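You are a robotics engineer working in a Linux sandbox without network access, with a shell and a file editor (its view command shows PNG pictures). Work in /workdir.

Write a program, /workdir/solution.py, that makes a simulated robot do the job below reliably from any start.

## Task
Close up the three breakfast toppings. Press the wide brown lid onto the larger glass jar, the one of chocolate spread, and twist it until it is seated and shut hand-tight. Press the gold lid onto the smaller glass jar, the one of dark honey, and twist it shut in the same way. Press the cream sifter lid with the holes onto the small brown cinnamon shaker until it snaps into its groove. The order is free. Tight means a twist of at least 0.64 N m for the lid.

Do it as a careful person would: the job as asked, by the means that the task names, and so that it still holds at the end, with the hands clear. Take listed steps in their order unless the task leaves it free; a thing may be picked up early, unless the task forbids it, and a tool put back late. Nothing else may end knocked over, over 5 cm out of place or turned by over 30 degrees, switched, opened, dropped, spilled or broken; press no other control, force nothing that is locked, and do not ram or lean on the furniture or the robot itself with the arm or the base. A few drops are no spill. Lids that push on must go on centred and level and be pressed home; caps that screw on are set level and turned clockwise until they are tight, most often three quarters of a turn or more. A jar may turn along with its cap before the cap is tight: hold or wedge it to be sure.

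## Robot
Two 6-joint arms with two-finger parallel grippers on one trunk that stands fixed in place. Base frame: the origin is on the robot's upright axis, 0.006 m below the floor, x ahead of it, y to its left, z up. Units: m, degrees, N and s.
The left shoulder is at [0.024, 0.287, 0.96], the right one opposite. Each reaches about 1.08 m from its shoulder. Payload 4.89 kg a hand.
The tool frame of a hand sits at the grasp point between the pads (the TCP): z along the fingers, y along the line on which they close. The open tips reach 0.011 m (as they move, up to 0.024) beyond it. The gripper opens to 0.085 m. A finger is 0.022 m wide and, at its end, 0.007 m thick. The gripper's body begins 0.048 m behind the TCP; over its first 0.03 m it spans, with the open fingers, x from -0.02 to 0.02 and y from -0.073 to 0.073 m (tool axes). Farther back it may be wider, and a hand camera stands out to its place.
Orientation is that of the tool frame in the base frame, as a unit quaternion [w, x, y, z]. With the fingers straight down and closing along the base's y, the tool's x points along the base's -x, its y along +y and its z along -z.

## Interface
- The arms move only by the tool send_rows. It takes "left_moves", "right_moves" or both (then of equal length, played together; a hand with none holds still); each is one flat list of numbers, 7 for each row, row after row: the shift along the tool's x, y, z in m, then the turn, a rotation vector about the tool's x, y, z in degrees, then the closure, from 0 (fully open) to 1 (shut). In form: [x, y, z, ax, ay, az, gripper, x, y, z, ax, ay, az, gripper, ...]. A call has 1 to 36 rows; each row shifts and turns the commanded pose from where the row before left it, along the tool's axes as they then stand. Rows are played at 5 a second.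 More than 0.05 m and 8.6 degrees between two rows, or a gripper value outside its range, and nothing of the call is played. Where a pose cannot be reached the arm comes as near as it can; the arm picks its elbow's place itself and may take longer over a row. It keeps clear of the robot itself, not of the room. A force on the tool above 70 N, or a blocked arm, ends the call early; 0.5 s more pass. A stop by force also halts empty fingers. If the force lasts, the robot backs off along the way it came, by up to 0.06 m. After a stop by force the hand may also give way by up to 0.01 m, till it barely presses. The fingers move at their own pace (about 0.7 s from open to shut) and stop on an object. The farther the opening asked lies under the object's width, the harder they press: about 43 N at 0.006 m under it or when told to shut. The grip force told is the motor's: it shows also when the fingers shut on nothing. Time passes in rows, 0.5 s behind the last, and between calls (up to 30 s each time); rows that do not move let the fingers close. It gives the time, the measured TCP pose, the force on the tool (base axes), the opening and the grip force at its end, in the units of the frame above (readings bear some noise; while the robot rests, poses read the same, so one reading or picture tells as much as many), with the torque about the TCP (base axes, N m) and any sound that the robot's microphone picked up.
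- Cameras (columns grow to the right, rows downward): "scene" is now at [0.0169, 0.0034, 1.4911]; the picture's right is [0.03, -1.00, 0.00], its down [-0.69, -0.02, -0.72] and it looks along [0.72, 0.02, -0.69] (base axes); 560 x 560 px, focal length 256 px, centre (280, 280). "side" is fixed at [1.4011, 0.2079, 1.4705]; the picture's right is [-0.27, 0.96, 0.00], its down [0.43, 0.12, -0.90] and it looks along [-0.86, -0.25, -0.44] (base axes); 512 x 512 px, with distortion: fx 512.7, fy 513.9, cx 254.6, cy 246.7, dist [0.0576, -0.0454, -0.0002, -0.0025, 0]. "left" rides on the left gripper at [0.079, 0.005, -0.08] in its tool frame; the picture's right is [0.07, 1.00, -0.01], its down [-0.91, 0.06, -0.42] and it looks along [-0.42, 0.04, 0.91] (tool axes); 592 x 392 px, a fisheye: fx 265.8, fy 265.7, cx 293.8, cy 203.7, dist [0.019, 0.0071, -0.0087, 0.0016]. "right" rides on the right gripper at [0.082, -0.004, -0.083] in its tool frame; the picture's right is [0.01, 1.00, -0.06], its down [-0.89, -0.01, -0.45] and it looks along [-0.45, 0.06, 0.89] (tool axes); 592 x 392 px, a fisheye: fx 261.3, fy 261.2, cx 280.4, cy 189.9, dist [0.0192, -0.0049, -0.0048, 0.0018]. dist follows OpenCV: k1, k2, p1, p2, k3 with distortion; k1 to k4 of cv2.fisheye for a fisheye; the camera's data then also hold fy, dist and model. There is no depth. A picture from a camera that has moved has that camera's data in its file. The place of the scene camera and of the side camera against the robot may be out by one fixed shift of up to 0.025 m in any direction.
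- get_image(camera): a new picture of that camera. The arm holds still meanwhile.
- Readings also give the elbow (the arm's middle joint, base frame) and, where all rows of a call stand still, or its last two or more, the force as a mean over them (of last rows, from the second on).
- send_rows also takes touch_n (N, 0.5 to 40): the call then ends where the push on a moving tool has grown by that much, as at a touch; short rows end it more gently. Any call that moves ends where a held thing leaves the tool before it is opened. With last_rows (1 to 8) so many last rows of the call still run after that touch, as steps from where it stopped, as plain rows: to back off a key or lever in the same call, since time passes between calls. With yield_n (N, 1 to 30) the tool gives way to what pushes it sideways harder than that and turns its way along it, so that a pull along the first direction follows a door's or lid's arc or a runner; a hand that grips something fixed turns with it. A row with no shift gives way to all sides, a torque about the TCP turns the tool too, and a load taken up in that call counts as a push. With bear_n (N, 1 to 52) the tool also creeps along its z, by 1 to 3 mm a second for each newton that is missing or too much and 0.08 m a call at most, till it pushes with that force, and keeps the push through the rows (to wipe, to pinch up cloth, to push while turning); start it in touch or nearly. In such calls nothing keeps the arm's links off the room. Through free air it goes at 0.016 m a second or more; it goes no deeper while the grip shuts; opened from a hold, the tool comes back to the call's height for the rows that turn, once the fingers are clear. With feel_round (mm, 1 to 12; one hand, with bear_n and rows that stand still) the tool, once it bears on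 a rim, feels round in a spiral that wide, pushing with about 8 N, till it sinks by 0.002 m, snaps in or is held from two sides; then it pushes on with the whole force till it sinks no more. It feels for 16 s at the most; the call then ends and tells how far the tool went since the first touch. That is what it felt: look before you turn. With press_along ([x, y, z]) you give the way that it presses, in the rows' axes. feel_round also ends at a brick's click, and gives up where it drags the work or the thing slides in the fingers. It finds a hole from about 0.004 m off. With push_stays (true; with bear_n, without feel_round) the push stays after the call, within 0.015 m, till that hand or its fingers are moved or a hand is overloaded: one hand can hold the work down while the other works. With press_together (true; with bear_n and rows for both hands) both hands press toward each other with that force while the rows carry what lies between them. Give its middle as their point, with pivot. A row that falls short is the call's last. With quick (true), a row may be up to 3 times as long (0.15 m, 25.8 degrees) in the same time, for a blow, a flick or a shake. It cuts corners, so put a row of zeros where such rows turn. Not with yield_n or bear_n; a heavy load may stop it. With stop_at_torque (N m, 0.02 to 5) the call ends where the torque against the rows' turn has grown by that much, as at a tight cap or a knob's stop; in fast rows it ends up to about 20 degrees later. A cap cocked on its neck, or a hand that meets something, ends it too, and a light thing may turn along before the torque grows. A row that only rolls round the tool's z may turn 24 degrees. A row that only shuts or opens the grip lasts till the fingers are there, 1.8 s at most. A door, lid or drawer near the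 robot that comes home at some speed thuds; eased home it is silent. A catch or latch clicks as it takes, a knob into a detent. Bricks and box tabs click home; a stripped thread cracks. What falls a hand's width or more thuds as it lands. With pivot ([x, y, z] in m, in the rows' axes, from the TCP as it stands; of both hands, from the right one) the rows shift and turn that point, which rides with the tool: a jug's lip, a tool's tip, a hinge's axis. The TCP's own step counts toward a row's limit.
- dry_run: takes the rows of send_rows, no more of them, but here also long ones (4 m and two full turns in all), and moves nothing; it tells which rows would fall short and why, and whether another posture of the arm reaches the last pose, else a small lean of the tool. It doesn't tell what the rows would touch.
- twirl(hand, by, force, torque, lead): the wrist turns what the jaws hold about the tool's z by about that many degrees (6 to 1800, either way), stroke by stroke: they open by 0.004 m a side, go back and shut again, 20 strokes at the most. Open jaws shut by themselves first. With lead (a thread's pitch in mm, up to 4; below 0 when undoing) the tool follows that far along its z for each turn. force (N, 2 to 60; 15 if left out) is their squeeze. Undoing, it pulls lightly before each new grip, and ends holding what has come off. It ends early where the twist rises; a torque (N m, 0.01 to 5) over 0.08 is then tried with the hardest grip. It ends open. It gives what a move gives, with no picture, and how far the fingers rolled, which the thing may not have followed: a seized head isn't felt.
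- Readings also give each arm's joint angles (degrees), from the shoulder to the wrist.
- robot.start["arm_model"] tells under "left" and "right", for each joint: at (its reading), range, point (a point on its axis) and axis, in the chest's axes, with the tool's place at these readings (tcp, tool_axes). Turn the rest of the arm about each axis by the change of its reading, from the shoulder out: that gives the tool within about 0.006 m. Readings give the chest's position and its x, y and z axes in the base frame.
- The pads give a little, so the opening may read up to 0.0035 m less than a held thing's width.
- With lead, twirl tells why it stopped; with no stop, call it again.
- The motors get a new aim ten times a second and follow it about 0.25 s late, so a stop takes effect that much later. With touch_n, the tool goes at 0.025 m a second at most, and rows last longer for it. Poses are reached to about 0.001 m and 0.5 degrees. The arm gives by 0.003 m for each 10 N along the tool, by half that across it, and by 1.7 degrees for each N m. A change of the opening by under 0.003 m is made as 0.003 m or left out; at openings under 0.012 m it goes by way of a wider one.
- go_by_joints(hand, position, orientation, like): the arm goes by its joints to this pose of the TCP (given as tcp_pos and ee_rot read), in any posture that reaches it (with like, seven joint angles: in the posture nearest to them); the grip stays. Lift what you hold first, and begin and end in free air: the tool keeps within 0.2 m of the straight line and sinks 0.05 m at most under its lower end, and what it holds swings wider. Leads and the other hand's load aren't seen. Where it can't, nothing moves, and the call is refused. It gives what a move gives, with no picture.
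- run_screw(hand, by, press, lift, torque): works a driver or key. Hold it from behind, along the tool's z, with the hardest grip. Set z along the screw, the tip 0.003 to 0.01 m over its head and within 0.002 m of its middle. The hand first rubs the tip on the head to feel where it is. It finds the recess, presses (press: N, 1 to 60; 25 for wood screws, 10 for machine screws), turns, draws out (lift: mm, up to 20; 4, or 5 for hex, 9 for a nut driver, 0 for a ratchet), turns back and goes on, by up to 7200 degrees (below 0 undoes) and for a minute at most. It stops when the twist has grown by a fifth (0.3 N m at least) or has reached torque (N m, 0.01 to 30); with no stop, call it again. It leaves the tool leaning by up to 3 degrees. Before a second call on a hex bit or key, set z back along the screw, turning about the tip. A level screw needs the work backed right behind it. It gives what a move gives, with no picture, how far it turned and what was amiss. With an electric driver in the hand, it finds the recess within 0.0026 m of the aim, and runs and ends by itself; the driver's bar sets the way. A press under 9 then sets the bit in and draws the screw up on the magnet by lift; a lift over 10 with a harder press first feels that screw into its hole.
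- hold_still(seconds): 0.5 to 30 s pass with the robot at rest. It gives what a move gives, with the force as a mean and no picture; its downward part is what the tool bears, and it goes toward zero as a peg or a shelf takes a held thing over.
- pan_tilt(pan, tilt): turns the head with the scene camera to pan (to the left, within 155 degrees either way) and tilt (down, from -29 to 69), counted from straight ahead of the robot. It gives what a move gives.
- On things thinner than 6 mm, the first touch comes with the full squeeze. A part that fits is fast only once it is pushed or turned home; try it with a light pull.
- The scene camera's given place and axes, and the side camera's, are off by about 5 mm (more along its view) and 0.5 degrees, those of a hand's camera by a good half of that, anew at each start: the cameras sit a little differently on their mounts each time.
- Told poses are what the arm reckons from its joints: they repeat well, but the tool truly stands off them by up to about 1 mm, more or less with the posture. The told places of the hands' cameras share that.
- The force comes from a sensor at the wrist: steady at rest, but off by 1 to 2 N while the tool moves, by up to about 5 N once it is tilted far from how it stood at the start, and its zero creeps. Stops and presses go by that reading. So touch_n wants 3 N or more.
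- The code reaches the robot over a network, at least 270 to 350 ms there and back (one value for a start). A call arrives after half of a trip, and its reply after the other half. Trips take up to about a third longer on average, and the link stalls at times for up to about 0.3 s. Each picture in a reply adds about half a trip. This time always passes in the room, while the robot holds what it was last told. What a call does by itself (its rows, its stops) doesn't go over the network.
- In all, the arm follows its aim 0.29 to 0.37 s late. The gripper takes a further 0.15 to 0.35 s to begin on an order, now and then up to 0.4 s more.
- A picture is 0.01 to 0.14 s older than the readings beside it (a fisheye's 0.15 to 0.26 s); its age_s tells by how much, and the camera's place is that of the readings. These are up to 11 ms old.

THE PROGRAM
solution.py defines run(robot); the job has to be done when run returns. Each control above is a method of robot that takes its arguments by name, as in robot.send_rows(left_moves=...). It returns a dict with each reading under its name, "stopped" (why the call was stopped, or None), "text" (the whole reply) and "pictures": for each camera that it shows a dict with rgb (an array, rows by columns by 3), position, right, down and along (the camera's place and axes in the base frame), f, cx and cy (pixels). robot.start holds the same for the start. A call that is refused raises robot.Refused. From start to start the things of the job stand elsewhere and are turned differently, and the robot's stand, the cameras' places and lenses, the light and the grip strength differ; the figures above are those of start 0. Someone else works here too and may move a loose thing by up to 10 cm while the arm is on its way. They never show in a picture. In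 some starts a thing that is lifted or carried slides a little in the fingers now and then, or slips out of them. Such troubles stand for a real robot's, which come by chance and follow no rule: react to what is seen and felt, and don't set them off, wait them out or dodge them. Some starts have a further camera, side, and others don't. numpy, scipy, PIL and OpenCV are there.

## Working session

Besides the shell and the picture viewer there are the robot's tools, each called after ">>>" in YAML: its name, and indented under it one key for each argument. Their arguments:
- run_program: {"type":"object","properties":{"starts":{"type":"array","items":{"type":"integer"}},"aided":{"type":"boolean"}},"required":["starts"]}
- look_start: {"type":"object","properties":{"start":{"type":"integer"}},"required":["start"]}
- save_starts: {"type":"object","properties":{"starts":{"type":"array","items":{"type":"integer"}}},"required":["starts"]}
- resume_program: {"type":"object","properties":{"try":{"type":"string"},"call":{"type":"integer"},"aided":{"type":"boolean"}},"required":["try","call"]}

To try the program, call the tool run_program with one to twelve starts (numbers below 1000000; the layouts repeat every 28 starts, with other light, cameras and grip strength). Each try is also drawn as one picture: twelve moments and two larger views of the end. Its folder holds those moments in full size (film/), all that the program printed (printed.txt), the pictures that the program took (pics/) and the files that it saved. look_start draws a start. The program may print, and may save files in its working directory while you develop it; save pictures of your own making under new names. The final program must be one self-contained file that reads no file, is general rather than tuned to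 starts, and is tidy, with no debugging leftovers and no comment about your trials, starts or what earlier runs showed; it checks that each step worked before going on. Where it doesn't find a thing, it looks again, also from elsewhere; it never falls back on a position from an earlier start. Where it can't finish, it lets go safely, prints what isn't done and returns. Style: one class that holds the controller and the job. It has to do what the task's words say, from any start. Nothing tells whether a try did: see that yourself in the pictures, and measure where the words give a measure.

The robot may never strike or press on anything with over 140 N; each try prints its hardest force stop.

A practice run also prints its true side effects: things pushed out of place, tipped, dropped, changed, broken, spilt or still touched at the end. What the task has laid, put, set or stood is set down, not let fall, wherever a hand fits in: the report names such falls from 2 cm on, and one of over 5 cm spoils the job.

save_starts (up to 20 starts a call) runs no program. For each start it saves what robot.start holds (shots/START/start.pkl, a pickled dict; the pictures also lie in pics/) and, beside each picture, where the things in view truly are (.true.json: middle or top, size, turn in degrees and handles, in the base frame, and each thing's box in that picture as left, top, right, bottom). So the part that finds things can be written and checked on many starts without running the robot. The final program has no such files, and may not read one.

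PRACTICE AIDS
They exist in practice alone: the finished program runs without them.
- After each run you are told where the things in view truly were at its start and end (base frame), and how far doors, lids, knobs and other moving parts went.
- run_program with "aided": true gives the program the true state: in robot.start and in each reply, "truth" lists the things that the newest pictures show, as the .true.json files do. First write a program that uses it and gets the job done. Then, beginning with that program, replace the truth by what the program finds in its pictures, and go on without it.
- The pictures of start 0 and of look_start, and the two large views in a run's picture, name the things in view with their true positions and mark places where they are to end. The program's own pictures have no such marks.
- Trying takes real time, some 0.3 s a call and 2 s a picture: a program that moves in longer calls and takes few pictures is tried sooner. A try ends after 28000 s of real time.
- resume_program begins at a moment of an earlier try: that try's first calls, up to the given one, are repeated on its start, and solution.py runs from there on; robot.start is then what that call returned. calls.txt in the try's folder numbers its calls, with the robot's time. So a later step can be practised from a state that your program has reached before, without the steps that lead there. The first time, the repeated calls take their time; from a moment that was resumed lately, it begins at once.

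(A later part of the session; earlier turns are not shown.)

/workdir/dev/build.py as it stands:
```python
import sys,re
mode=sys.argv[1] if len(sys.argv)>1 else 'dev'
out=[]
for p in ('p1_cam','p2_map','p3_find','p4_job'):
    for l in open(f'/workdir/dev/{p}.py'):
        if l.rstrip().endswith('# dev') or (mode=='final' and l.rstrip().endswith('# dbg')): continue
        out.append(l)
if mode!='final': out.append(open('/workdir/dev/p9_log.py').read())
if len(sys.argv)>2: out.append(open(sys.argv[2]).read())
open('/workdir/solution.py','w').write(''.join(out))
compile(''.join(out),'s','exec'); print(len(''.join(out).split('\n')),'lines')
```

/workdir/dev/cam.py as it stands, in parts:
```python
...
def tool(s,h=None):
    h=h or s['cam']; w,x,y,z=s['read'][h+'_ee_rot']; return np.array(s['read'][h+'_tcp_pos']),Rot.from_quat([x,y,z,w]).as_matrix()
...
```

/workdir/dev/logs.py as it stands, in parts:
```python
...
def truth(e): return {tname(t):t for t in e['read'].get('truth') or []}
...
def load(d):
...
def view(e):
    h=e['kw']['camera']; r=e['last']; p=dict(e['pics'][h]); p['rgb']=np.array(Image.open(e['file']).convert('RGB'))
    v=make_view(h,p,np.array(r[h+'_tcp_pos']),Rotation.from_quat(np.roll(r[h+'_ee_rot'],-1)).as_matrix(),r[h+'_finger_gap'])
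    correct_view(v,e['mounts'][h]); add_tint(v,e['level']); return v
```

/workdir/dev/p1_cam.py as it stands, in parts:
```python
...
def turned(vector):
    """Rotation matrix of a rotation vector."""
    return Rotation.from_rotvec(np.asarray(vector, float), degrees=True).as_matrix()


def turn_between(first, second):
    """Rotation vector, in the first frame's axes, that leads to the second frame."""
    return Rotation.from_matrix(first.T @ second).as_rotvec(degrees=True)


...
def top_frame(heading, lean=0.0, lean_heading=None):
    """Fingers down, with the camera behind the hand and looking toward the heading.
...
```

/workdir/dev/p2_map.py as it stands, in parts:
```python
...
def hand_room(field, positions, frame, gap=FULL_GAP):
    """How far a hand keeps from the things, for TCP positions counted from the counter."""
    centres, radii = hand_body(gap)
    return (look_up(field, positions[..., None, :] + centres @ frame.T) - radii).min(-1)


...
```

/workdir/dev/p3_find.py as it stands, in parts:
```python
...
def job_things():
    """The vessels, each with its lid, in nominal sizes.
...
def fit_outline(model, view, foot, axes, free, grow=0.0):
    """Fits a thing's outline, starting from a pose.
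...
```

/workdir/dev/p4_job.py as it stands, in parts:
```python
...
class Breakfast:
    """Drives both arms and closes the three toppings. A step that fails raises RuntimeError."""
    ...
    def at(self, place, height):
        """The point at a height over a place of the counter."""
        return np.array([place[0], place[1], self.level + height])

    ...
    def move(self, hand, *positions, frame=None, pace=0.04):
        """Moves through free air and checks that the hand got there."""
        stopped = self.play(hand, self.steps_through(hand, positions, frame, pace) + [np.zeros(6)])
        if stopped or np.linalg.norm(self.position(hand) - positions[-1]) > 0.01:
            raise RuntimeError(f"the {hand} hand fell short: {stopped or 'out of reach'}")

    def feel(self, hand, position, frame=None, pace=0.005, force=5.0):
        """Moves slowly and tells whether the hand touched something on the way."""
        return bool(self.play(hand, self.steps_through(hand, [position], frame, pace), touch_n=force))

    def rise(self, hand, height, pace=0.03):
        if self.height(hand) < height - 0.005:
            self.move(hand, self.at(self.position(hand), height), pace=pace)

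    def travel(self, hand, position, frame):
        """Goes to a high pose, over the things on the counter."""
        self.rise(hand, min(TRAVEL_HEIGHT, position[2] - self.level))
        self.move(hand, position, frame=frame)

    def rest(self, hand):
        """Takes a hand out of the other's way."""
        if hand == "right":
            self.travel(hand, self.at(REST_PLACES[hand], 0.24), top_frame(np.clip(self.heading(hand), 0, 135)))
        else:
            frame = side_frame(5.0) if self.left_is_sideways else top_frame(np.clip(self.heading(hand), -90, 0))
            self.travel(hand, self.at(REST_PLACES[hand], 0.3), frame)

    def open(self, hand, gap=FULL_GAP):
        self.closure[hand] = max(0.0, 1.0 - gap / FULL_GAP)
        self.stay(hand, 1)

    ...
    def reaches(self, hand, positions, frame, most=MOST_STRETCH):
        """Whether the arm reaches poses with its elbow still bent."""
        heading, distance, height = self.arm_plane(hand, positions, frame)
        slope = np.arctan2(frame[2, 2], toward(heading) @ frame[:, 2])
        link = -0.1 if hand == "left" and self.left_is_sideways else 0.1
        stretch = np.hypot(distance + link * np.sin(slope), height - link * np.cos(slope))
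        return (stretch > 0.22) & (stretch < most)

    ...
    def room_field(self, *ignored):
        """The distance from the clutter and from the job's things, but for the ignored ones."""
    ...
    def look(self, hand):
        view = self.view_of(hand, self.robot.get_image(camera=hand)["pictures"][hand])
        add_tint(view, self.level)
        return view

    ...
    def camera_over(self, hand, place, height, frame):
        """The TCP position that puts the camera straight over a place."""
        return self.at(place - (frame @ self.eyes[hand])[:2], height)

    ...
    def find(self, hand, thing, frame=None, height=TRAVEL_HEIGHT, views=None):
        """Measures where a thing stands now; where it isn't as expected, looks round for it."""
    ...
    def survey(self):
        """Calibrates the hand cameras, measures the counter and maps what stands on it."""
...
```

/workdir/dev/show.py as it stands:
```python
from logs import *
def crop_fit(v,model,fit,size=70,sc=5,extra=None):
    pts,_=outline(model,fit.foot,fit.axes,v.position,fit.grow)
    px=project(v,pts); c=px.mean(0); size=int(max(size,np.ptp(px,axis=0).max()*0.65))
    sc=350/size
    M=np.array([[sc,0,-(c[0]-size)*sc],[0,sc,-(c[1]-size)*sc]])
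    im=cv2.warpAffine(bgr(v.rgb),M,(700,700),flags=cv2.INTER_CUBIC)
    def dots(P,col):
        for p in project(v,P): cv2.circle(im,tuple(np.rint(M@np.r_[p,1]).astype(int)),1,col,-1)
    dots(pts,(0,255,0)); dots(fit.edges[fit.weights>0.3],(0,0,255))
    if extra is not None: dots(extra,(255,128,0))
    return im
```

```bash
cd /workdir/dev && cat > track.py <<'E'
from show import *
L=load(sys.argv[1])
for h in sys.argv[2:]:
    r=L[0]['read']; P=np.array(r[h+'_tcp_pos']); R=Rotation.from_quat(np.roll(r[h+'_ee_rot'],-1)).as_matrix(); P0,R0=P.copy(),R.copy()
    for e in L[1:]:
        if h+'_moves' in e['kw'] or e['name']=='go_by_joints' and h=='left':
            for row in np.reshape(e['kw'].get(h+'_moves',[]),(-1,7)):
                P=P+R@row[:3]; R=R@turned(row[3:6]); P0=P0+R0@row[:3]; R0=R0@turned(row[3:6])
            r=e['read']; p=np.array(r[h+'_tcp_pos']); q=Rotation.from_quat(np.roll(r[h+'_ee_rot'],-1)).as_matrix()
            print(e['i'],e['where'][-1],'cum',((p-P)*1000).round(1),(R@turn_between(R,q)).round(2),'| rebased',((p-P0)*1000).round(1),(R0@turn_between(R0,q)).round(2),[k for k in e['kw'] if 'moves' not in k],bool(r['stopped']))
            P0,R0=p,q
            if r['stopped'] or 'bear_n' in e['kw'] or e['name']=='go_by_joints': P,R=p,q
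E
python track.py ../runs/008_start30 left right
```

```text
2 move cum [ 0.7 -0.   0.5] [0.09 0.07 0.05] | rebased [ 0.7 -0.   0.5] [0.09 0.07 0.05] [] False
4 move cum [ 0.1 -0.2  0.8] [-0.02 -0.05  0.16] | rebased [-0.5 -0.1 -0. ] [-0.11 -0.11  0.11] [] False
6 move cum [-0.5  0.   0.5] [-0.05  0.11  0.11] | rebased [-0.3  0.2 -0.3] [-0.03  0.16 -0.05] [] False
8 move cum [-0.2 -0.2  0. ] [-0.11 -0.14 -0.07] | rebased [ 0.1 -0.5 -0.3] [-0.06 -0.25 -0.18] [] False
10 move cum [0.3 0.1 0.1] [ 0.   -0.01  0.07] | rebased [ 0.7  0.4 -0.4] [0.11 0.12 0.14] [] False
12 move cum [-0.4 -0.3  0.6] [ 0.   -0.01  0.23] | rebased [-0.4 -0.2  0.5] [ 0.   -0.    0.16] [] False
34 move cum [-0.  -0.5 -0.3] [ 0.2   0.21 -0.05] | rebased [-0.4 -0.2 -0.9] [ 0.2   0.23 -0.28] [] False
36 move cum [ 0.3 -0.   0.1] [ 0.28 -0.03  0.03] | rebased [0.2 0.5 0.5] [ 0.07 -0.25  0.08] [] False
38 move cum [0.  0.  0.4] [ 0.22 -0.28  0.1 ] | rebased [-0.2  0.1  0.2] [-0.06 -0.25  0.07] [] False
40 move cum [-0.2  0.   0.3] [ 0.05 -0.08  0.06] | rebased [-0.8 -0.4 -0.1] [-0.16  0.2  -0.04] [] False
42 feel cum [-0.2  0.5  0.7] [-0.11  0.12  0.13] | rebased [-0.   0.5  0.4] [-0.16  0.2   0.07] ['touch_n'] False
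43 stay cum [-0.1  0.5  0.8] [-0.11  0.12  0.02] | rebased [0.1 0.  0.1] [-0.   -0.   -0.11] [] False
45 move cum [-0.   0.8  0.2] [-0.11  0.12  0.02] | rebased [-0.1  0.1 -0.6] [-0.  0. -0.] [] False
46 move cum [ 0.4 -0.  -0.3] [ 0.1  -0.04  0.43] | rebased [ 0.3 -0.9 -0.7] [ 0.21 -0.15  0.42] [] False
48 move cum [0.4 0.1 0.4] [ 0.1  -0.04  0.4 ] | rebased [0.2 0.6 0.7] [ 0.    0.   -0.04] [] False
49 move cum [ 0.7 -0.3  0.1] [ 0.1  -0.04  0.36] | rebased [ 0.2 -0.5 -0.3] [ 0.    0.   -0.04] [] False
51 feel cum [ 0.9 -0.8 10.9] [ 0.1  -0.04  0.33] | rebased [ 0.2 -0.5 10.8] [ 0.    0.   -0.04] ['touch_n'] True
52 stay cum [ 0.5 -0.1 -0.2] [ 0.06  0.34 -0.  ] | rebased [ 0.5 -0.1 -0.2] [ 0.06  0.34 -0.  ] ['bear_n'] False
53 stay cum [-3.   0.2  0.1] [-0.29 -0.3  -1.17] | rebased [-3.   0.2  0.1] [-0.29 -0.3  -1.17] ['bear_n', 'feel_round'] False
54 stay cum [ 0.9  0.2 -0.3] [0.13 0.09 1.06] | rebased [ 0.9  0.2 -0.3] [0.13 0.09 1.06] ['bear_n'] False
55 stay cum [ 1.1 -0.3 -0.6] [ 0.3  -0.29 -0.13] | rebased [ 1.1 -0.3 -0.6] [ 0.3  -0.29 -0.13] ['bear_n'] False
56 stay cum [ 0.2  0.2 -1.3] [ 0.68 -0.12  0.  ] | rebased [ 0.2  0.2 -1.3] [ 0.68 -0.12  0.  ] ['bear_n'] False
57 stay cum [-2.8  0.4 -0.3] [-1.11  0.31 -0.  ] | rebased [-2.8  0.4 -0.3] [-1.11  0.31 -0.  ] ['bear_n'] False
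1 move cum [-0.2 -0.2  0.3] [0. 0. 0.] | rebased [-0.2 -0.2  0.3] [0. 0. 0.] [] False
13 move cum [-0.8 -0.1  0.1] [0. 0. 0.] | rebased [-0.6  0.1 -0.2] [0. 0. 0.] [] False
15 move cum [-1.1  0.3  0.7] [-0.01  0.26 -0.05] | rebased [-0.3  0.4  0.6] [-0.01  0.26 -0.05] [] False
17 move cum [-0.7 -0.1  0.1] [ 0.03  0.26 -0.06] | rebased [ 0.2 -0.3  0.1] [ 0.03  0.   -0.01] [] False
19 move cum [-0.7  0.   1.3] [-0.03 -0.06 -0.01] | rebased [0.5 0.1 1.2] [-0.06 -0.32  0.05] [] False
21 move cum [-0.6 -0.1  1. ] [-0.18  0.27  0.07] | rebased [ 0.1 -0.1 -0.4] [-0.15  0.34  0.08] [] False
23 move cum [-0.2  0.4  1.1] [-0.28  0.02  0.06] | rebased [0.6 0.5 0.8] [-0.1  -0.25 -0.02] [] False
25 move cum [-0.4 -0.3  1. ] [ 0.08 -0.14  0.11] | rebased [-0.3 -0.5 -0.6] [ 0.35 -0.16  0.05] [] False
27 move cum [-0.6 -0.3  0.9] [0.16 0.1  0.06] | rebased [-0.  -0.2 -0.4] [ 0.08  0.24 -0.05] [] False
29 move cum [-1.   0.   1.2] [-0.25  0.02  0.03] | rebased [-0.7  0.4  1. ] [-0.41 -0.08 -0.03] [] False
30 move cum [-0.8 -0.1  1.3] [-0.14 -0.03 -0.  ] | rebased [0.3 0.4 0.1] [ 0.11 -0.04 -0.03] [] False
31 feel cum [-0.4  0.1 17. ] [-0.14 -0.03 -0.03] | rebased [ 0.3  0.3 15.7] [-0.   -0.   -0.03] ['touch_n'] True
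32 move cum [-0.3 -0.4  0.3] [ 0.11 -0.04 -0.  ] | rebased [-0.3 -0.4  0.3] [ 0.11 -0.04 -0.  ] [] False
33 move cum [ 0.  -0.  -1.2] [ 0.32 -0.13 -0.  ] | rebased [ 0.4  0.5 -0.9] [ 0.21 -0.09 -0.  ] [] False
```

```bash
cd /workdir && cat > solution.py <<'E'
import numpy as np
from scipy.spatial.transform import Rotation
def run(robot):
    r=robot.start
    R=Rotation.from_quat(np.roll(r['left_ee_rot'],-1)).as_matrix()
    def go(*ds):
        rows=[]
        for d in ds: rows+=list(R.T@np.array(d)/1000)+[0,0,0,1]
        return robot.send_rows(left_moves=[float(x) for x in rows])
    cur=np.array([0.,0.])
    for x,y in [(0,0),(0,1),(-1,1),(-2,1),(-3,1),(-4,1),(-2,3),(-2,2),(-2,0),(-2,-1),(-1,0),(-3,0),(-3,2),(-1,2)]:
        d=np.array([x,y])-cur; cur=cur+d
        a=go([*d,0],[0,0,0]); 
        b=go([0,0,-3],[0,0,-2],[0,0,-1.5],[0,0,0],[0,0,0])
        F=np.subtract(b['left_wrist_force'],a['left_wrist_force']); M=np.subtract(b['left_moment'],a['left_moment'])
        T={t['name'][:3]:t for t in b['truth']}
        print(x,y,((np.array(a['left_tcp_pos'])-[.4764,.249,.983])*1000).round(1),((np.array(b['left_tcp_pos'])-[.4764,.249,.983])*1000).round(1),F.round(1),M.round(2),T['cin']['centre'][:2],T['sif']['centre'],T['sif']['tilt'])
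        go([0,0,3.25],[0,0,3.25])
E
```

```text
(no output)
```

>>> resume_program:
  try: "008_start30"
  call: 49
  aided: true

```text
start 30: the program ran to its end; ended at 171 s after 42 calls; force stops 0; side effects: shaker/cap is still touched; picture: runs/009_start30/film.png
truly, at the start (base frame, m): cinnamon shaker middle [0.475, 0.25, 0.933], turned 22.0 degrees; choc spread jar middle [0.742, -0.114, 0.965], turned -59.0 degrees; honey jar middle [0.851, -0.046, 0.958], turned -9.0 degrees; lid middle [0.633, -0.25, 0.92], turned 2.0 degrees; spoon middle [0.583, -0.085, 0.918], turned -1.0 degrees; breakfast bowl middle [0.521, 0.058, 0.943], turned 33.0 degrees; lid middle [0.781, -0.204, 0.917], turned 4.0 degrees
truly, at the end (base frame, m): cinnamon shaker middle [0.475, 0.252, 0.939], turned 22.0 degrees; choc spread jar middle [0.742, -0.114, 0.965], turned -59.0 degrees; honey jar middle [0.851, -0.046, 0.958], turned -9.0 degrees; sifter lid middle [0.475, 0.251, 0.966], turned -45.0 degrees; breakfast bowl middle [0.521, 0.058, 0.943], turned 33.0 degrees; eggshell middle [0.613, 0.398, 0.923], turned -30.0 degrees; half-cup measure middle [0.663, 0.303, 0.926], turned -114.0 degrees; glass measuring jug middle [0.48, 0.477, 0.957], turned -47.0 degrees; eggshell middle [0.654, 0.433, 0.932], turned 3.0 degrees; quarter-cup measure middle [0.692, 0.143, 0.921], turned 135.0 degrees; small plastic cup middle [0.758, 0.194, 0.928], turned -36.0 degrees; blue-rimmed ramekin middle [0.803, 0.279, 0.941], turned 70.0 degrees; kitchen scale middle [0.644, -0.713, 0.919], turned -86.0 degrees; lid middle [0.633, -0.25, 0.92], turned 2.0 degrees; kitchen scale tare button middle [0.562, -0.774, 0.929], slid to -0.0 (shut 0.0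, open 0.002); spoon middle [0.583, -0.085, 0.918], turned -1.0 degrees
truly, parts that move: kitchen scale tare button slides from 0 (shut) to 2 (open) mm: -0 at the start, -0 to -0 on the way, -0 at the end; pantry cupboard drawer slides from 0 (shut) to 445 (open) mm: 0 at the start, 0 to 0 on the way, 0 at the end; top utensil unit drawer slides from 0 (shut) to 445 (open) mm: 0 at the start, 0 to 0 on the way, 0 at the end
0 0 [0.1 0.1 3.9] [0.3 0.1 0.2] [-0.9  0.4  8.2] [0.05 0.22 0.  ] [0.475, 0.25] [0.477, 0.249, 0.964] 0
0 1 [-0.1  0.9  3.7] [0.2 1.1 0.2] [ 0.1 -0.3  7.5] [0.   0.17 0.  ] [0.475, 0.25] [0.477, 0.25, 0.964] 0
-1 1 [-0.8  0.8  3.3] [-1.   1.3 -2.9] [-0.8 -0.2  0. ] [ 0.03 -0.1   0.02] [0.476, 0.251] [0.476, 0.25, 0.961] 0
-2 1 [-2.1  1.1  3.1] [-1.7  1.3  0. ] [-1.  -0.1  7.5] [ 0.09 -0.05  0.02] [0.476, 0.25] [0.475, 0.25, 0.964] 1
-3 1 [-3.4  1.6  3. ] [-2.8  1.5 -0.2] [-0.4 -0.4  7.3] [ 0.17 -0.07 -0.02] [0.476, 0.25] [0.474, 0.25, 0.964] 0
-4 1 [-3.6  1.3  3.2] [-3.2  1.3  0. ] [-0.3 -0.2  6.7] [ 0.05 -0.06 -0.01] [0.477, 0.25] [0.474, 0.25, 0.964] 1
-2 3 [-1.9  3.6  3.2] [-1.8  3.4  0.2] [-0.4  1.   7.7] [-0.23  0.04  0.  ] [0.476, 0.25] [0.475, 0.252, 0.964] 0
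-2 2 [-1.5  2.1  3. ] [-1.5  2.5 -0.1] [-1.  -1.1  9.8] [-0.21 -0.04 -0.04] [0.476, 0.25] [0.475, 0.251, 0.963] 1
-2 0 [-1.5  0.2  3.1] [-1.6  0.4 -0.1] [-2.  -0.7 10. ] [ 0.23 -0.05  0.05] [0.476, 0.25] [0.475, 0.249, 0.963] 1
-2 -1 [-1.9 -0.6  3.1] [-1.9 -0.7 -0.2] [-0.8  0.6 10.5] [0.11 0.14 0.03] [0.476, 0.25] [0.475, 0.248, 0.964] 0
-1 0 [-0.5  0.5  2.3] [-0.7  0.3  0. ] [-1.3 -0.8 10.2] [0.26 0.2  0.03] [0.476, 0.25] [0.476, 0.249, 0.963] 1
-3 0 [-3.   0.1  2.5] [-2.9  0.2 -3.6] [-0.2  0.1  0.5] [-0.04 -0.05  0.  ] [0.474, 0.249] [0.474, 0.249, 0.96] 0
-3 2 [-3.3  2.3  1.9] [-3.2  2.1 -3.9] [0.  0.1 0.8] [-0.04  0.    0.  ] [0.474, 0.251] [0.474, 0.251, 0.959] 0
-1 2 [-1.2  2.6  2. ] [-1.1  2.6 -4. ] [0.4 0.4 0.7] [-0.09  0.06  0.01] [0.476, 0.252] [0.476, 0.251, 0.959] 0
```

```bash
cd /workdir && python - <<'E'
s=open('solution.py').read()
s=s.replace("        return robot.send_rows(left_moves=[float(x) for x in rows])","""        q=robot.send_rows(left_moves=[float(x) for x in rows])
        if q.get('heard'): print('HEARD',q['heard'],ds[0])
        return q""")
s=s.replace("print(x,y,","if y<=0 and x<0: print(x,y,[t['centre'] for t in a['truth'] if t['name'][:3]=='cin'],")
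open('solution.py','w').write(s)
E
```

```text
(no output)
```

>>> resume_program:
  try: "008_start30"
  call: 49
  aided: true

```text
start 30: the program ran to its end; ended at 171 s after 42 calls; force stops 0; side effects: shaker/cap is still touched; picture: runs/010_start30/film.png
truly, at the start (base frame, m): cinnamon shaker middle [0.475, 0.25, 0.933], turned 22.0 degrees; choc spread jar middle [0.742, -0.114, 0.965], turned -59.0 degrees; honey jar middle [0.851, -0.046, 0.958], turned -9.0 degrees; lid middle [0.633, -0.25, 0.92], turned 2.0 degrees; spoon middle [0.583, -0.085, 0.918], turned -1.0 degrees; breakfast bowl middle [0.521, 0.058, 0.943], turned 33.0 degrees; lid middle [0.781, -0.204, 0.917], turned 4.0 degrees
truly, at the end (base frame, m): cinnamon shaker middle [0.475, 0.252, 0.939], turned 22.0 degrees; choc spread jar middle [0.742, -0.114, 0.965], turned -59.0 degrees; honey jar middle [0.851, -0.046, 0.958], turned -9.0 degrees; sifter lid middle [0.475, 0.251, 0.966], turned -45.0 degrees; breakfast bowl middle [0.521, 0.058, 0.943], turned 33.0 degrees; eggshell middle [0.613, 0.398, 0.923], turned -30.0 degrees; half-cup measure middle [0.663, 0.303, 0.926], turned -114.0 degrees; glass measuring jug middle [0.48, 0.477, 0.957], turned -47.0 degrees; eggshell middle [0.654, 0.433, 0.932], turned 3.0 degrees; quarter-cup measure middle [0.692, 0.143, 0.921], turned 135.0 degrees; small plastic cup middle [0.758, 0.194, 0.928], turned -36.0 degrees; blue-rimmed ramekin middle [0.803, 0.279, 0.941], turned 70.0 degrees; kitchen scale middle [0.644, -0.713, 0.919], turned -86.0 degrees; lid middle [0.633, -0.25, 0.92], turned 2.0 degrees; kitchen scale tare button middle [0.562, -0.774, 0.929], slid to -0.0 (shut 0.0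, open 0.002); spoon middle [0.583, -0.085, 0.918], turned -1.0 degrees
truly, parts that move: kitchen scale tare button slides from 0 (shut) to 2 (open) mm: -0 at the start, -0 to -0 on the way, -0 at the end
-2 0 [[0.476, 0.25, 0.933]] [-1.5  0.2  3.1] [-1.6  0.4 -0.1] [-1.9 -0.8 10.1] [ 0.24 -0.05  0.04] [0.476, 0.25] [0.475, 0.249, 0.963] 1
-2 -1 [[0.475, 0.25, 0.933]] [-1.9 -0.6  3.1] [-1.9 -0.7 -0.2] [-0.8  0.6 10.5] [0.11 0.14 0.03] [0.476, 0.25] [0.475, 0.248, 0.964] 0
-1 0 [[0.476, 0.25, 0.933]] [-0.5  0.5  2.3] [-0.7  0.3  0. ] [-1.3 -0.8 10.2] [0.26 0.2  0.03] [0.476, 0.25] [0.476, 0.249, 0.963] 1
HEARD snap [0, 0, 3.25]
-3 0 [[0.474, 0.249, 0.94]] [-3.   0.1  2.5] [-2.9  0.2 -3.6] [-0.2  0.1  0.5] [-0.04 -0.05  0.  ] [0.474, 0.249] [0.474, 0.249, 0.96] 0
```

```bash
cd /workdir/dev && cat > x_prof.py <<'E'
def _prof(self):
    self.survey()
    self.rest("right")
    for hand,things,hs in (("left",[self.shaker,self.shaker.lid],(60,-120)),("right",[j.lid for j in self.jars]+list(self.jars),(-30,150))):
        for h in hs:
            fr=top_frame(h)
            for t in things:
                try:
                    if not self.reaches(hand,self.camera_over(hand,t.place,0.155,fr),fr,0.81): continue
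                    self.find(hand,t,fr,0.155 if hand=="right" else 0.135)
                    if 'lid' in t.name:
                        self.travel(hand,self.at(t.place,0.16),fr)
                        if hand_room(self.room_field(t),np.r_[t.place,t.grip],fr)>0.015:
                            self.move(hand,self.at(t.place,t.height+0.02),frame=fr,pace=0.03)
                            self.feel(hand,self.at(t.place,t.grip),fr)
                            self.look(hand)
                        self.rise(hand,0.16)
                except RuntimeError as e: print(e)
        self.rest(hand)
Breakfast.run=_prof
E
python build.py dev x_prof.py
```

```text
1225 lines
```

>>> run_program:
  starts: [28,31,33,35,37,40]
  aided: true

```text
start 28: the program ran to its end; ended at 201 s after 102 calls; force stops 0; side effects: none; picture: runs/011_start28/film.png
truly, at the start (base frame, m): cinnamon shaker middle [0.513, 0.22, 0.939], turned 12.0 degrees; choc spread jar middle [0.908, -0.032, 0.971], turned 110.0 degrees; honey jar middle [0.774, 0.035, 0.964], turned -3.0 degrees; breakfast bowl middle [0.515, 0.046, 0.949], turned 36.0 degrees; spoon middle [0.618, -0.064, 0.924], turned 13.0 degrees; sifter lid middle [0.497, 0.317, 0.923], turned -3.0 degrees; lid middle [0.661, -0.237, 0.926], turned 0.0 degrees
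truly, at the end (base frame, m): cinnamon shaker middle [0.513, 0.22, 0.939], turned 12.0 degrees; choc spread jar middle [0.908, -0.032, 0.971], turned 110.0 degrees; honey jar middle [0.774, 0.035, 0.964], turned -3.0 degrees; glass measuring jug middle [0.502, 0.475, 0.963], turned 1.0 degrees; canister lid middle [0.742, 0.521, 1.05], turned 42.0 degrees; eggshell middle [0.639, 0.373, 0.929], turned 24.0 degrees; eggshell middle [0.668, 0.437, 0.937], turned 1.0 degrees; sifter lid middle [0.497, 0.317, 0.923], turned -3.0 degrees; kitchen scale middle [0.623, -0.709, 0.925], turned -88.0 degrees; half-cup measure middle [0.7, 0.308, 0.932], turned -150.0 degrees; oats canister middle [0.742, 0.521, 0.975], turned 42.0 degrees; kitchen scale tare button middle [0.539, -0.767, 0.935], slid to -0.0 (shut 0.0, open 0.002); quarter-cup measure middle [0.635, 0.198, 0.927], turned 129.0 degrees; lid middle [0.661, -0.237, 0.926], turned 0.0 degrees; lid middle [0.764, -0.308, 0.923], turned -1.0 degrees; small plastic cup middle [0.731, 0.202, 0.934], turned -16.0 degrees
truly, parts that move: kitchen scale tare button slides from 0 (shut) to 2 (open) mm: -0 at the start, -0 to -0 on the way, -0 at the end; pantry cupboard drawer slides from 0 (shut) to 445 (open) mm: 0 at the start, 0 to 0 on the way, 0 at the end; top utensil unit drawer slides from 0 (shut) to 445 (open) mm: 0 at the start, 0 to 0 on the way, 0 at the end
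the right hand fell short: out of reach

start 31: the program ran to its end; ended at 166 s after 87 calls; force stops 0; side effects: none; picture: runs/011_start31/film.png
truly, at the start (base frame, m): cinnamon shaker middle [0.469, 0.183, 0.933], turned -27.0 degrees; choc spread jar middle [0.445, -0.241, 0.964], turned -29.0 degrees; honey jar middle [0.673, -0.241, 0.957], turned -35.0 degrees; lid middle [0.559, -0.309, 0.919], turned 0.0 degrees; breakfast bowl middle [0.468, 0.005, 0.943], turned -58.0 degrees; spoon middle [0.553, -0.081, 0.918], turned 37.0 degrees; lid middle [0.73, -0.342, 0.916], turned -1.0 degrees; quarter-cup measure middle [0.603, 0.106, 0.921], turned -180.0 degrees; sifter lid middle [0.518, 0.268, 0.917], turned -9.0 degrees
truly, at the end (base frame, m): cinnamon shaker middle [0.469, 0.183, 0.933], turned -27.0 degrees; choc spread jar middle [0.445, -0.241, 0.964], turned -29.0 degrees; honey jar middle [0.673, -0.241, 0.957], turned -35.0 degrees; glass measuring jug middle [0.533, 0.419, 0.957], turned -44.0 degrees; lid middle [0.559, -0.309, 0.919], turned 0.0 degrees; canister lid middle [0.771, 0.489, 1.044], turned -5.0 degrees; eggshell middle [0.67, 0.354, 0.931], turned -6.0 degrees; eggshell middle [0.621, 0.311, 0.923], turned 32.0 degrees; sifter lid middle [0.518, 0.268, 0.917], turned -9.0 degrees; apple middle [0.758, -0.564, 0.94], turned -11.0 degrees; kitchen scale middle [0.486, -0.745, 0.918], turned -77.0 degrees; oats canister middle [0.771, 0.489, 0.968], turned -5.0 degrees; lid middle [0.73, -0.342, 0.916], turned -1.0 degrees; half-cup measure middle [0.637, 0.211, 0.926], turned -162.0 degrees; blue-rimmed ramekin middle [0.792, 0.253, 0.941], turned -1.0 degrees; kitchen scale tare button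 middle [0.415, -0.819, 0.928], slid to -0.0 (shut 0.0, open 0.002)
truly, parts that move: kitchen scale tare button slides from 0 (shut) to 2 (open) mm: -0 at the start, -0 to -0 on the way, -0 at the end; pantry cupboard drawer slides from 0 (shut) to 445 (open) mm: 0 at the start, 0 to 0 on the way, 0 at the end; top utensil unit drawer slides from 0 (shut) to 445 (open) mm: 0 at the start, 0 to 0 on the way, 0 at the end

start 33: the program ran to its end; ended at 179 s after 92 calls; force stops 0; side effects: none; picture: runs/011_start33/film.png
truly, at the start (base frame, m): cinnamon shaker middle [0.522, 0.203, 0.937], turned 110.0 degrees; choc spread jar middle [0.735, -0.177, 0.969], turned -87.0 degrees; honey jar middle [0.879, -0.248, 0.962], turned -169.0 degrees; breakfast bowl middle [0.535, 0.027, 0.947], turned -32.0 degrees; sifter lid middle [0.53, 0.319, 0.921], turned -10.0 degrees; lid middle [0.561, -0.283, 0.924], turned -1.0 degrees; quarter-cup measure middle [0.652, 0.085, 0.925], turned 130.0 degrees; spoon middle [0.58, -0.089, 0.922], turned 8.0 degrees; eggshell middle [0.671, 0.321, 0.927], turned -52.0 degrees; half-cup measure middle [0.711, 0.221, 0.93], turned -150.0 degrees; small plastic cup middle [0.746, 0.123, 0.932], turned -7.0 degrees; glass measuring jug middle [0.593, 0.453, 0.961], turned 49.0 degrees; lid middle [0.703, -0.322, 0.921], turned -6.0 degrees; eggshell middle [0.716, 0.367, 0.934], turned -7.0 degrees
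truly, at the end (base frame, m): cinnamon shaker middle [0.522, 0.203, 0.937], turned 110.0 degrees; choc spread jar middle [0.735, -0.177, 0.969], turned -87.0 degrees; honey jar middle [0.879, -0.248, 0.962], turned -169.0 degrees; glass measuring jug middle [0.593, 0.453, 0.961], turned 49.0 degrees; kitchen scale tare button middle [0.419, -0.656, 0.933], slid to -0.0 (shut 0.0, open 0.002); kitchen scale middle [0.515, -0.691, 0.923], turned -143.0 degrees; sifter lid middle [0.53, 0.319, 0.921], turned -10.0 degrees; lid middle [0.561, -0.283, 0.924], turned -1.0 degrees; eggshell middle [0.671, 0.321, 0.927], turned -52.0 degrees; eggshell middle [0.716, 0.367, 0.934], turned -7.0 degrees; apple middle [0.767, -0.584, 0.947], turned -21.0 degrees; canister lid middle [0.819, 0.501, 1.048], turned -6.0 degrees; lid middle [0.703, -0.322, 0.921], turned -6.0 degrees; half-cup measure middle [0.711, 0.221, 0.93], turned -150.0 degrees; oats canister middle [0.819, 0.501, 0.973], turned -6.0 degrees; small plastic cup middle [0.746, 0.123, 0.932], turned -7.0 degrees
truly, parts that move: kitchen scale tare button slides from 0 (shut) to 2 (open) mm: -0 at the start, -0 to -0 on the way, -0 at the end; pantry cupboard drawer slides from 0 (shut) to 445 (open) mm: 0 at the start, 0 to 0 on the way, 0 at the end; top utensil unit drawer slides from 0 (shut) to 445 (open) mm: 0 at the start, 0 to 0 on the way, 0 at the end

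start 35: the program ran to its end; ended at 178 s after 91 calls; force stops 0; side effects: none; picture: runs/011_start35/film.png
truly, at the start (base frame, m): cinnamon shaker middle [0.458, 0.211, 0.937], turned -115.0 degrees; choc spread jar middle [0.706, -0.104, 0.969], turned 23.0 degrees; honey jar middle [0.783, 0.161, 0.962], turned 4.0 degrees; sifter lid middle [0.473, 0.308, 0.921], turned 2.0 degrees; breakfast bowl middle [0.462, 0.026, 0.947], turned 10.0 degrees; quarter-cup measure middle [0.582, 0.144, 0.925], turned 141.0 degrees; eggshell middle [0.564, 0.324, 0.927], turned -24.0 degrees; glass measuring jug middle [0.461, 0.447, 0.961], turned -18.0 degrees; half-cup measure middle [0.636, 0.274, 0.93], turned -159.0 degrees; spoon middle [0.541, -0.124, 0.922], turned 54.0 degrees; small plastic cup middle [0.697, 0.192, 0.932], turned 53.0 degrees; eggshell middle [0.599, 0.414, 0.935], turned 3.0 degrees; lid middle [0.601, -0.264, 0.924], turned 5.0 degrees
truly, at the end (base frame, m): cinnamon shaker middle [0.458, 0.211, 0.937], turned -115.0 degrees; choc spread jar middle [0.706, -0.104, 0.969], turned 23.0 degrees; honey jar middle [0.783, 0.161, 0.962], turned 4.0 degrees; canister lid middle [0.64, 0.557, 1.048], turned 61.0 degrees; glass measuring jug middle [0.461, 0.447, 0.961], turned -18.0 degrees; eggshell middle [0.599, 0.414, 0.935], turned 3.0 degrees; eggshell middle [0.564, 0.324, 0.927], turned -24.0 degrees; oats canister middle [0.64, 0.557, 0.973], turned 61.0 degrees; sifter lid middle [0.473, 0.308, 0.921], turned 2.0 degrees; half-cup measure middle [0.636, 0.274, 0.93], turned -159.0 degrees; lid middle [0.601, -0.264, 0.924], turned 5.0 degrees; kitchen scale middle [0.604, -0.733, 0.923], turned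 -85.0 degrees; kitchen scale tare button middle [0.523, -0.795, 0.933], slid to -0.0 (shut 0.0, open 0.002); blue-rimmed ramekin middle [0.783, 0.289, 0.945], turned 72.0 degrees; lid middle [0.708, -0.263, 0.921], turned 0.0 degrees; small plastic cup middle [0.697, 0.192, 0.932], turned 53.0 degrees
truly, parts that move: kitchen scale tare button slides from 0 (shut) to 2 (open) mm: -0 at the start, -0 to -0 on the way, -0 at the end; pantry cupboard drawer slides from 0 (shut) to 445 (open) mm: 0 at the start, 0 to 0 on the way, 0 at the end; top utensil unit drawer slides from 0 (shut) to 445 (open) mm: 0 at the start, 0 to 0 on the way, 0 at the end

start 37: the program ran to its end; ended at 172 s after 90 calls; force stops 0; side effects: none; picture: runs/011_start37/film.png
truly, at the start (base frame, m): cinnamon shaker middle [0.49, 0.205, 0.924], turned 125.0 degrees; choc spread jar middle [0.825, -0.147, 0.956], turned 76.0 degrees; honey jar middle [0.933, -0.069, 0.949], turned 81.0 degrees; lid middle [0.685, -0.266, 0.911], turned 7.0 degrees; breakfast bowl middle [0.516, 0.043, 0.934], turned -38.0 degrees; spoon middle [0.617, -0.128, 0.909], turned 47.0 degrees; sifter lid middle [0.522, 0.335, 0.908], turned 4.0 degrees; eggshell middle [0.609, 0.357, 0.913], turned 26.0 degrees; glass measuring jug middle [0.541, 0.45, 0.948], turned 19.0 degrees; half-cup measure middle [0.678, 0.253, 0.917], turned -142.0 degrees; lid middle [0.81, -0.318, 0.908], turned -2.0 degrees; quarter-cup measure middle [0.694, 0.098, 0.912], turned 119.0 degrees
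truly, at the end (base frame, m): cinnamon shaker middle [0.49, 0.205, 0.924], turned 125.0 degrees; choc spread jar middle [0.825, -0.147, 0.956], turned 76.0 degrees; honey jar middle [0.933, -0.069, 0.949], turned 81.0 degrees; glass measuring jug middle [0.541, 0.45, 0.948], turned 19.0 degrees; eggshell middle [0.609, 0.357, 0.913], turned 26.0 degrees; sifter lid middle [0.522, 0.335, 0.908], turned 4.0 degrees; eggshell middle [0.678, 0.405, 0.922], turned 0.0 degrees; canister lid middle [0.74, 0.571, 1.035], turned -21.0 degrees; half-cup measure middle [0.678, 0.253, 0.917], turned -142.0 degrees; kitchen scale middle [0.622, -0.74, 0.91], turned -88.0 degrees; oats canister middle [0.74, 0.571, 0.96], turned -21.0 degrees; lid middle [0.685, -0.266, 0.911], turned 7.0 degrees; kitchen scale tare button middle [0.538, -0.798, 0.92], slid to -0.0 (shut 0.0, open 0.002); small plastic cup middle [0.768, 0.201, 0.919], turned 8.0 degrees; apple middle [0.872, -0.527, 0.931], turned -12.0 degrees; lid middle [0.81, -0.318, 0.908], turned -2.0 degrees
truly, parts that move: kitchen scale tare button slides from 0 (shut) to 2 (open) mm: -0 at the start, -0 to -0 on the way, -0 at the end; pantry cupboard drawer slides from 0 (shut) to 445 (open) mm: 0 at the start, 0 to 0 on the way, 0 at the end; top utensil unit drawer slides from 0 (shut) to 445 (open) mm: 0 at the start, 0 to 0 on the way, 0 at the end

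start 40: the program ran to its end; ended at 196 s after 99 calls; force stops 0; side effects: none; picture: runs/011_start40/film.png
truly, at the start (base frame, m): cinnamon shaker middle [0.477, 0.273, 0.937], turned 34.0 degrees; choc spread jar middle [0.858, -0.112, 0.969], turned 145.0 degrees; honey jar middle [0.867, 0.12, 0.962], turned -83.0 degrees; breakfast bowl middle [0.539, 0.123, 0.947], turned 36.0 degrees; lid middle [0.568, -0.191, 0.924], turned 5.0 degrees; sifter lid middle [0.482, 0.383, 0.921], turned -2.0 degrees; spoon middle [0.612, -0.039, 0.922], turned 43.0 degrees; quarter-cup measure middle [0.662, 0.17, 0.925], turned 139.0 degrees; half-cup measure middle [0.641, 0.3, 0.93], turned -144.0 degrees; lid middle [0.703, -0.222, 0.921], turned 3.0 degrees; small plastic cup middle [0.734, 0.22, 0.932], turned 36.0 degrees; eggshell middle [0.61, 0.425, 0.927], turned 0.0 degrees; glass measuring jug middle [0.475, 0.516, 0.961], turned 21.0 degrees
truly, at the end (base frame, m): cinnamon shaker middle [0.477, 0.273, 0.937], turned 34.0 degrees; choc spread jar middle [0.858, -0.112, 0.969], turned 145.0 degrees; honey jar middle [0.867, 0.12, 0.962], turned -83.0 degrees; apple middle [0.915, -0.485, 0.947], turned 23.0 degrees; lid middle [0.703, -0.222, 0.921], turned 3.0 degrees; glass measuring jug middle [0.475, 0.516, 0.961], turned 21.0 degrees; eggshell middle [0.61, 0.425, 0.927], turned 0.0 degrees; sifter lid middle [0.482, 0.383, 0.921], turned -2.0 degrees; eggshell middle [0.657, 0.46, 0.936], turned 1.0 degrees; half-cup measure middle [0.641, 0.3, 0.93], turned -144.0 degrees; pot holder middle [0.882, -0.67, 0.917], its own corners [[0.982, -0.773, 0.917], [0.994, -0.585, 0.916], [0.787, -0.572, 0.917], [0.775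, -0.759, 0.918]], 100% lying open; canister lid middle [0.761, 0.59, 1.048], turned 6.0 degrees; lid middle [0.568, -0.191, 0.924], turned 5.0 degrees; oats canister middle [0.761, 0.59, 0.973], turned 6.0 degrees; small plastic cup middle [0.734, 0.22, 0.932], turned 36.0 degrees; kitchen scale middle [0.625, -0.686, 0.923], turned -87.0 degrees
truly, parts that move: kitchen scale tare button slides from 0 (shut) to 2 (open) mm: -0 at the start, -0 to -0 on the way, -0 at the end; pantry cupboard drawer slides from 0 (shut) to 445 (open) mm: 0 at the start, 0 to 0 on the way, 0 at the end; top utensil unit drawer slides from 0 (shut) to 445 (open) mm: 0 at the start, 0 to 0 on the way, 0 at the end
solution.py:493: RuntimeWarning: invalid value encountered in divide
  share = ndimage.gaussian_filter1d(tint @ own / (own @ own), 0.8, 0, mode="wrap")
, self.at(guess, 0.0), np.eye(3), [0.02, 0.02, 1e-6, 1e-6, 0.001])
  File "solution.py", line 529, in fit_outline
    values = least_squares(cost, values, method="lm").x
             ~~~~~~~~~~~~~^^^^^^^^^^^^^^^^^^^^^^^^^^^
    return func(*args, **kwargs)
    raise ValueError("Residuals are not finite in the initial point.")
ValueError: Residuals are not finite in the initial point.
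```

```bash
cd /workdir/dev && sed -i 's|tint @ own / (own @ own), 0.8|tint @ own / (own @ own + 1e-6), 0.8|' p3_find.py && cat > prof.py <<'E'
from show import *
def gather():
    out=[]
    for d in sorted(glob.glob('../runs/011_*')):
        L=load(d); T={}
        for e in L: T.update(truth(e))
        for e in L:
            if e['name']=='get_image' and 'survey' not in e['where'] and 'look_round' not in e['where']:
                v=view(e); low=v.tcp[2]-e['level']<0.05
                ref=v.tcp if low else v.position
                n=min(('choc','honey','shaker','sifter','brown','gold'),key=lambda n:np.linalg.norm(np.array(T[n]['centre'][:2])-ref[:2]))
                if np.linalg.norm(np.array(T[n]['centre'][:2])-ref[:2])<0.02:
                    out.append((d[-2:],n,low,v,np.r_[T[n]['centre'][:2],e['level']],e['i']))
    return out
def models():
    sh,ch,ho=job_things(); return dict(choc=ch,honey=ho,shaker=sh,sifter=sh.lid,brown=ch.lid,gold=ho.lid)
if __name__=='__main__':
    D=gather(); M=models()
    for n in sys.argv[1:] or M:
        for low in (False,True):
            rows={}
            for s,m,l,v,foot,i in D:
                if m==n and l==low:
                    f=fit_outline(M[n].looks,v,foot+[.002,-.002,0],np.eye(3),[.02,.02,1e-6,1e-6,.001])
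                    t=v.tool.T@(f.foot-foot)*1000
                    rows.setdefault(s,[]).append((t[0],t[1],f.grow*1000,f.support))
            if rows: print(n,'low' if low else 'above','mean',np.mean(sum(rows.values(),[]),0).round(2))
            for s,r in rows.items(): print('   ',s,' | '.join('%5.1f %5.1f g%5.1f s%.2f'%x for x in r),' => bias',np.mean(r,0)[:2].round(2))
E
python prof.py; python - <<'E'
from show import *
L=load('../runs/011_start40')
for e in L[80:]: print(e['i'],e['where'][1:],e['last']['right_tcp_pos']) if e['name']=='get_image' else 0
L=load('../runs/011_start28')
print([ (e['i'],e['where'][1:],e['last']['right_tcp_pos'],e['last']['right_joint angles']) for e in L[-4:]])
E
```

```text
choc above mean [-0.23  0.32  0.16  0.95]
    31  -0.9   0.4 g  0.2 s0.82 |  -0.5  -0.1 g  0.2 s0.85  => bias [-0.7   0.18]
    33  -0.3  -0.4 g  0.1 s1.00 |   0.5   0.8 g  0.3 s1.00  => bias [0.1 0.2]
    35   0.1   0.7 g  0.2 s0.99 |  -0.1   0.3 g  0.2 s1.00  => bias [0.04 0.5 ]
    37  -0.5   0.5 g -0.0 s1.00  => bias [-0.51  0.45]
honey above mean [-0.25  0.26 -0.8   1.  ]
    31  -0.9   0.3 g -0.9 s1.00 |   0.3  -0.1 g -0.9 s1.00  => bias [-0.32  0.12]
    33  -0.1   0.5 g -0.7 s1.00  => bias [-0.11  0.54]
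shaker above mean [-0.08  0.72  0.37  0.99]
    28   0.0   1.4 g  0.5 s1.00 |  -0.5   0.5 g  0.5 s1.00  => bias [-0.23  0.98]
    31  -0.2  -0.7 g  0.3 s1.00 |  -0.6   0.7 g  0.5 s1.00  => bias [-0.4  0. ]
    33   0.1   1.1 g  0.3 s1.00 |  -0.2   0.5 g  0.4 s0.90  => bias [-0.01  0.78]
    35  -0.2   1.5 g  0.1 s0.98 |   0.2   0.6 g  0.2 s0.96  => bias [-0.01  1.05]
    37  -0.1   0.3 g  0.2 s1.00 |  -0.6   0.5 g  0.2 s1.00  => bias [-0.38  0.44]
    40   0.6   1.1 g  0.6 s1.00 |   0.5   1.1 g  0.7 s1.00  => bias [0.56 1.09]
sifter above mean [-0.15  0.61  1.05  0.93]
    28  -0.5   1.3 g  1.0 s0.86 |  -0.9   0.6 g  1.1 s0.96  => bias [-0.69  0.93]
    31  -1.0  -0.3 g  1.0 s0.84 |   0.3   0.2 g  1.0 s0.94  => bias [-0.35 -0.02]
    33   0.4   0.7 g  1.2 s0.87 |  -0.6   0.4 g  1.2 s0.97  => bias [-0.07  0.55]
    35   0.2   2.2 g  0.9 s0.84 |  -0.1  -0.3 g  1.1 s0.93  => bias [0.03 0.95]
    37  -0.2   0.2 g  0.9 s0.99 |  -0.9   0.4 g  1.0 s1.00  => bias [-0.53  0.29]
    40   1.1   2.2 g  0.9 s0.91 |   0.3  -0.3 g  1.1 s1.00  => bias [0.69 0.95]
sifter low mean [ 0.94  0.77 -0.51  0.83]
    28   1.1   1.4 g -0.3 s0.88 |   0.6   1.0 g -0.7 s0.86  => bias [0.83 1.21]
    31   0.9  -0.3 g -0.5 s0.78 |   1.6   0.5 g -0.8 s0.90  => bias [1.26 0.12]
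    33   0.7   1.2 g  0.0 s0.72 |   0.5   0.2 g -0.7 s0.82  => bias [0.6  0.68]
    35   0.8   2.0 g -0.3 s0.77 |   0.7  -0.3 g -0.7 s0.88  => bias [0.74 0.85]
    37   1.0   0.6 g -0.4 s0.85 |   1.2   0.3 g -1.0 s0.90  => bias [1.06 0.45]
    40   1.3   1.8 g -0.1 s0.73  => bias [1.35 1.8 ]
brown above mean [-0.1   0.3  -0.69  0.74]
    28  -0.1  -1.0 g  0.0 s0.79 |   1.0   1.3 g  0.2 s0.80  => bias [0.45 0.17]
    31  -0.5   1.2 g -1.1 s0.73 |  -0.4   0.3 g  0.2 s0.92  => bias [-0.46  0.74]
    33  -1.1   1.6 g -0.9 s0.78 |   0.8  -1.4 g -0.8 s0.74  => bias [-0.16  0.09]
    35  -0.1   1.3 g -0.9 s0.53 |  -0.1  -0.6 g -1.0 s0.66  => bias [-0.1   0.37]
    37  -0.5   1.8 g -1.0 s0.71 |  -0.6  -1.2 g -0.9 s0.65  => bias [-0.53  0.26]
    40  -0.0   1.0 g -1.0 s0.79 |   0.4  -0.6 g -0.9 s0.80  => bias [0.2  0.19]
brown low mean [ 0.17  0.49 -0.33  0.82]
    28  -0.2  -1.0 g -0.2 s0.85 |   0.8   2.0 g -0.2 s0.70  => bias [0.29 0.52]
    31  -0.0   0.7 g -0.4 s0.85  => bias [-0.01  0.69]
    33  -0.1   0.2 g -0.5 s0.96 |   0.6   0.3 g -0.3 s0.85  => bias [0.24 0.26]
    35  -0.0  -0.1 g -0.1 s0.82 |  -0.2   1.2 g -0.2 s0.71  => bias [-0.1   0.57]
    37   0.6   0.1 g -0.5 s0.90 |  -0.3   1.1 g -0.7 s0.83  => bias [0.19 0.63]
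    40   0.5  -0.0 g -0.3 s0.86 |   0.2   0.8 g -0.3 s0.70  => bias [0.35 0.36]
gold above mean [0.05 0.17 0.05 0.8 ]
    28  -0.2   0.8 g -0.2 s0.73 |   0.9  -0.7 g -0.4 s0.83  => bias [0.35 0.03]
    31  -0.3  -0.5 g  0.3 s0.84 |  -0.3   0.2 g  0.5 s0.88  => bias [-0.28 -0.11]
    33   0.6   0.5 g  0.1 s0.73 |  -0.5  -0.1 g  0.3 s0.79  => bias [0.08 0.2 ]
    35  -0.4   0.4 g  0.3 s0.83 |   0.6   0.2 g  0.3 s0.82  => bias [0.1  0.31]
    37  -0.9   1.0 g  0.1 s0.84 |  -0.0  -0.5 g  0.2 s0.82  => bias [-0.48  0.27]
    40   0.3   1.1 g -0.5 s0.74 |   0.8  -0.5 g -0.5 s0.76  => bias [0.55 0.29]
gold low mean [-0.31  0.51 -0.18  0.97]
    28  -0.8  -0.2 g -0.2 s0.98 |   0.1   1.2 g -0.1 s0.88  => bias [-0.34  0.52]
    31  -0.7   0.7 g -0.1 s0.95  => bias [-0.65  0.75]
    33   0.4  -0.0 g -0.2 s1.00 |  -0.6   0.7 g -0.1 s0.98  => bias [-0.13  0.33]
    35  -0.6   0.4 g -0.2 s0.98 |   0.0   0.9 g -0.1 s0.98  => bias [-0.29  0.68]
    37  -0.9   0.9 g -0.3 s0.97 |  -0.1   0.0 g -0.4 s0.97  => bias [-0.5   0.45]
    40  -0.1  -0.1 g -0.2 s0.98 |  -0.2   1.0 g -0.1 s0.98  => bias [-0.14  0.43]
80 ['look'] [0.7043, -0.2223, 0.9363]
83 ['find', 'trials', 'look_round', 'look'] [0.5212, -0.3306, 1.1336]
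85 ['find', 'trials', 'look_round', 'look'] [0.6001, -0.0805, 1.103]
87 ['find', 'trials', 'look_round', 'look'] [0.7595, 0.0003, 1.1333]
89 ['find', 'trials', 'look_round', 'look'] [0.7199, -0.3201, 1.1028]
91 ['find', 'trials', 'look_round', 'look'] [0.8293, -0.1996, 1.1236]
93 ['find', 'trials', 'look_round', 'look'] [0.8506, 0.0002, 1.1238]
95 ['find', 'close_look', 'look'] [0.7707, -0.4805, 1.0666]
97 ['find', 'close_look', 'look'] [0.8142, -0.364, 1.0672]
99 ['find', 'close_look', 'look'] [0.825, -0.3894, 1.0686]
[(99, ['find', 'close_look', 'travel', 'move'], [0.3714, -0.3962, 1.0706], [-21.2, -29.5, 0.0, 122.0, 92.3, 89.8, -171.0]), (100, ['find', 'close_look', 'look'], [0.3714, -0.3962, 1.0706], [-21.2, -29.5, 0.0, 122.0, 92.3, 89.8, -171.0]), (101, ['find', 'close_look', 'travel', 'move'], [0.3681, -0.4201, 1.0705], [-25.9, -30.2, 0.0, 122.3, 91.9, 89.9, -175.8]), (102, ['rest', 'travel', 'move'], [0.5197, -0.4999, 1.1554], [-26.5, -6.0, 0.0, 93.9, 87.9, 90.1, -161.2])]
```

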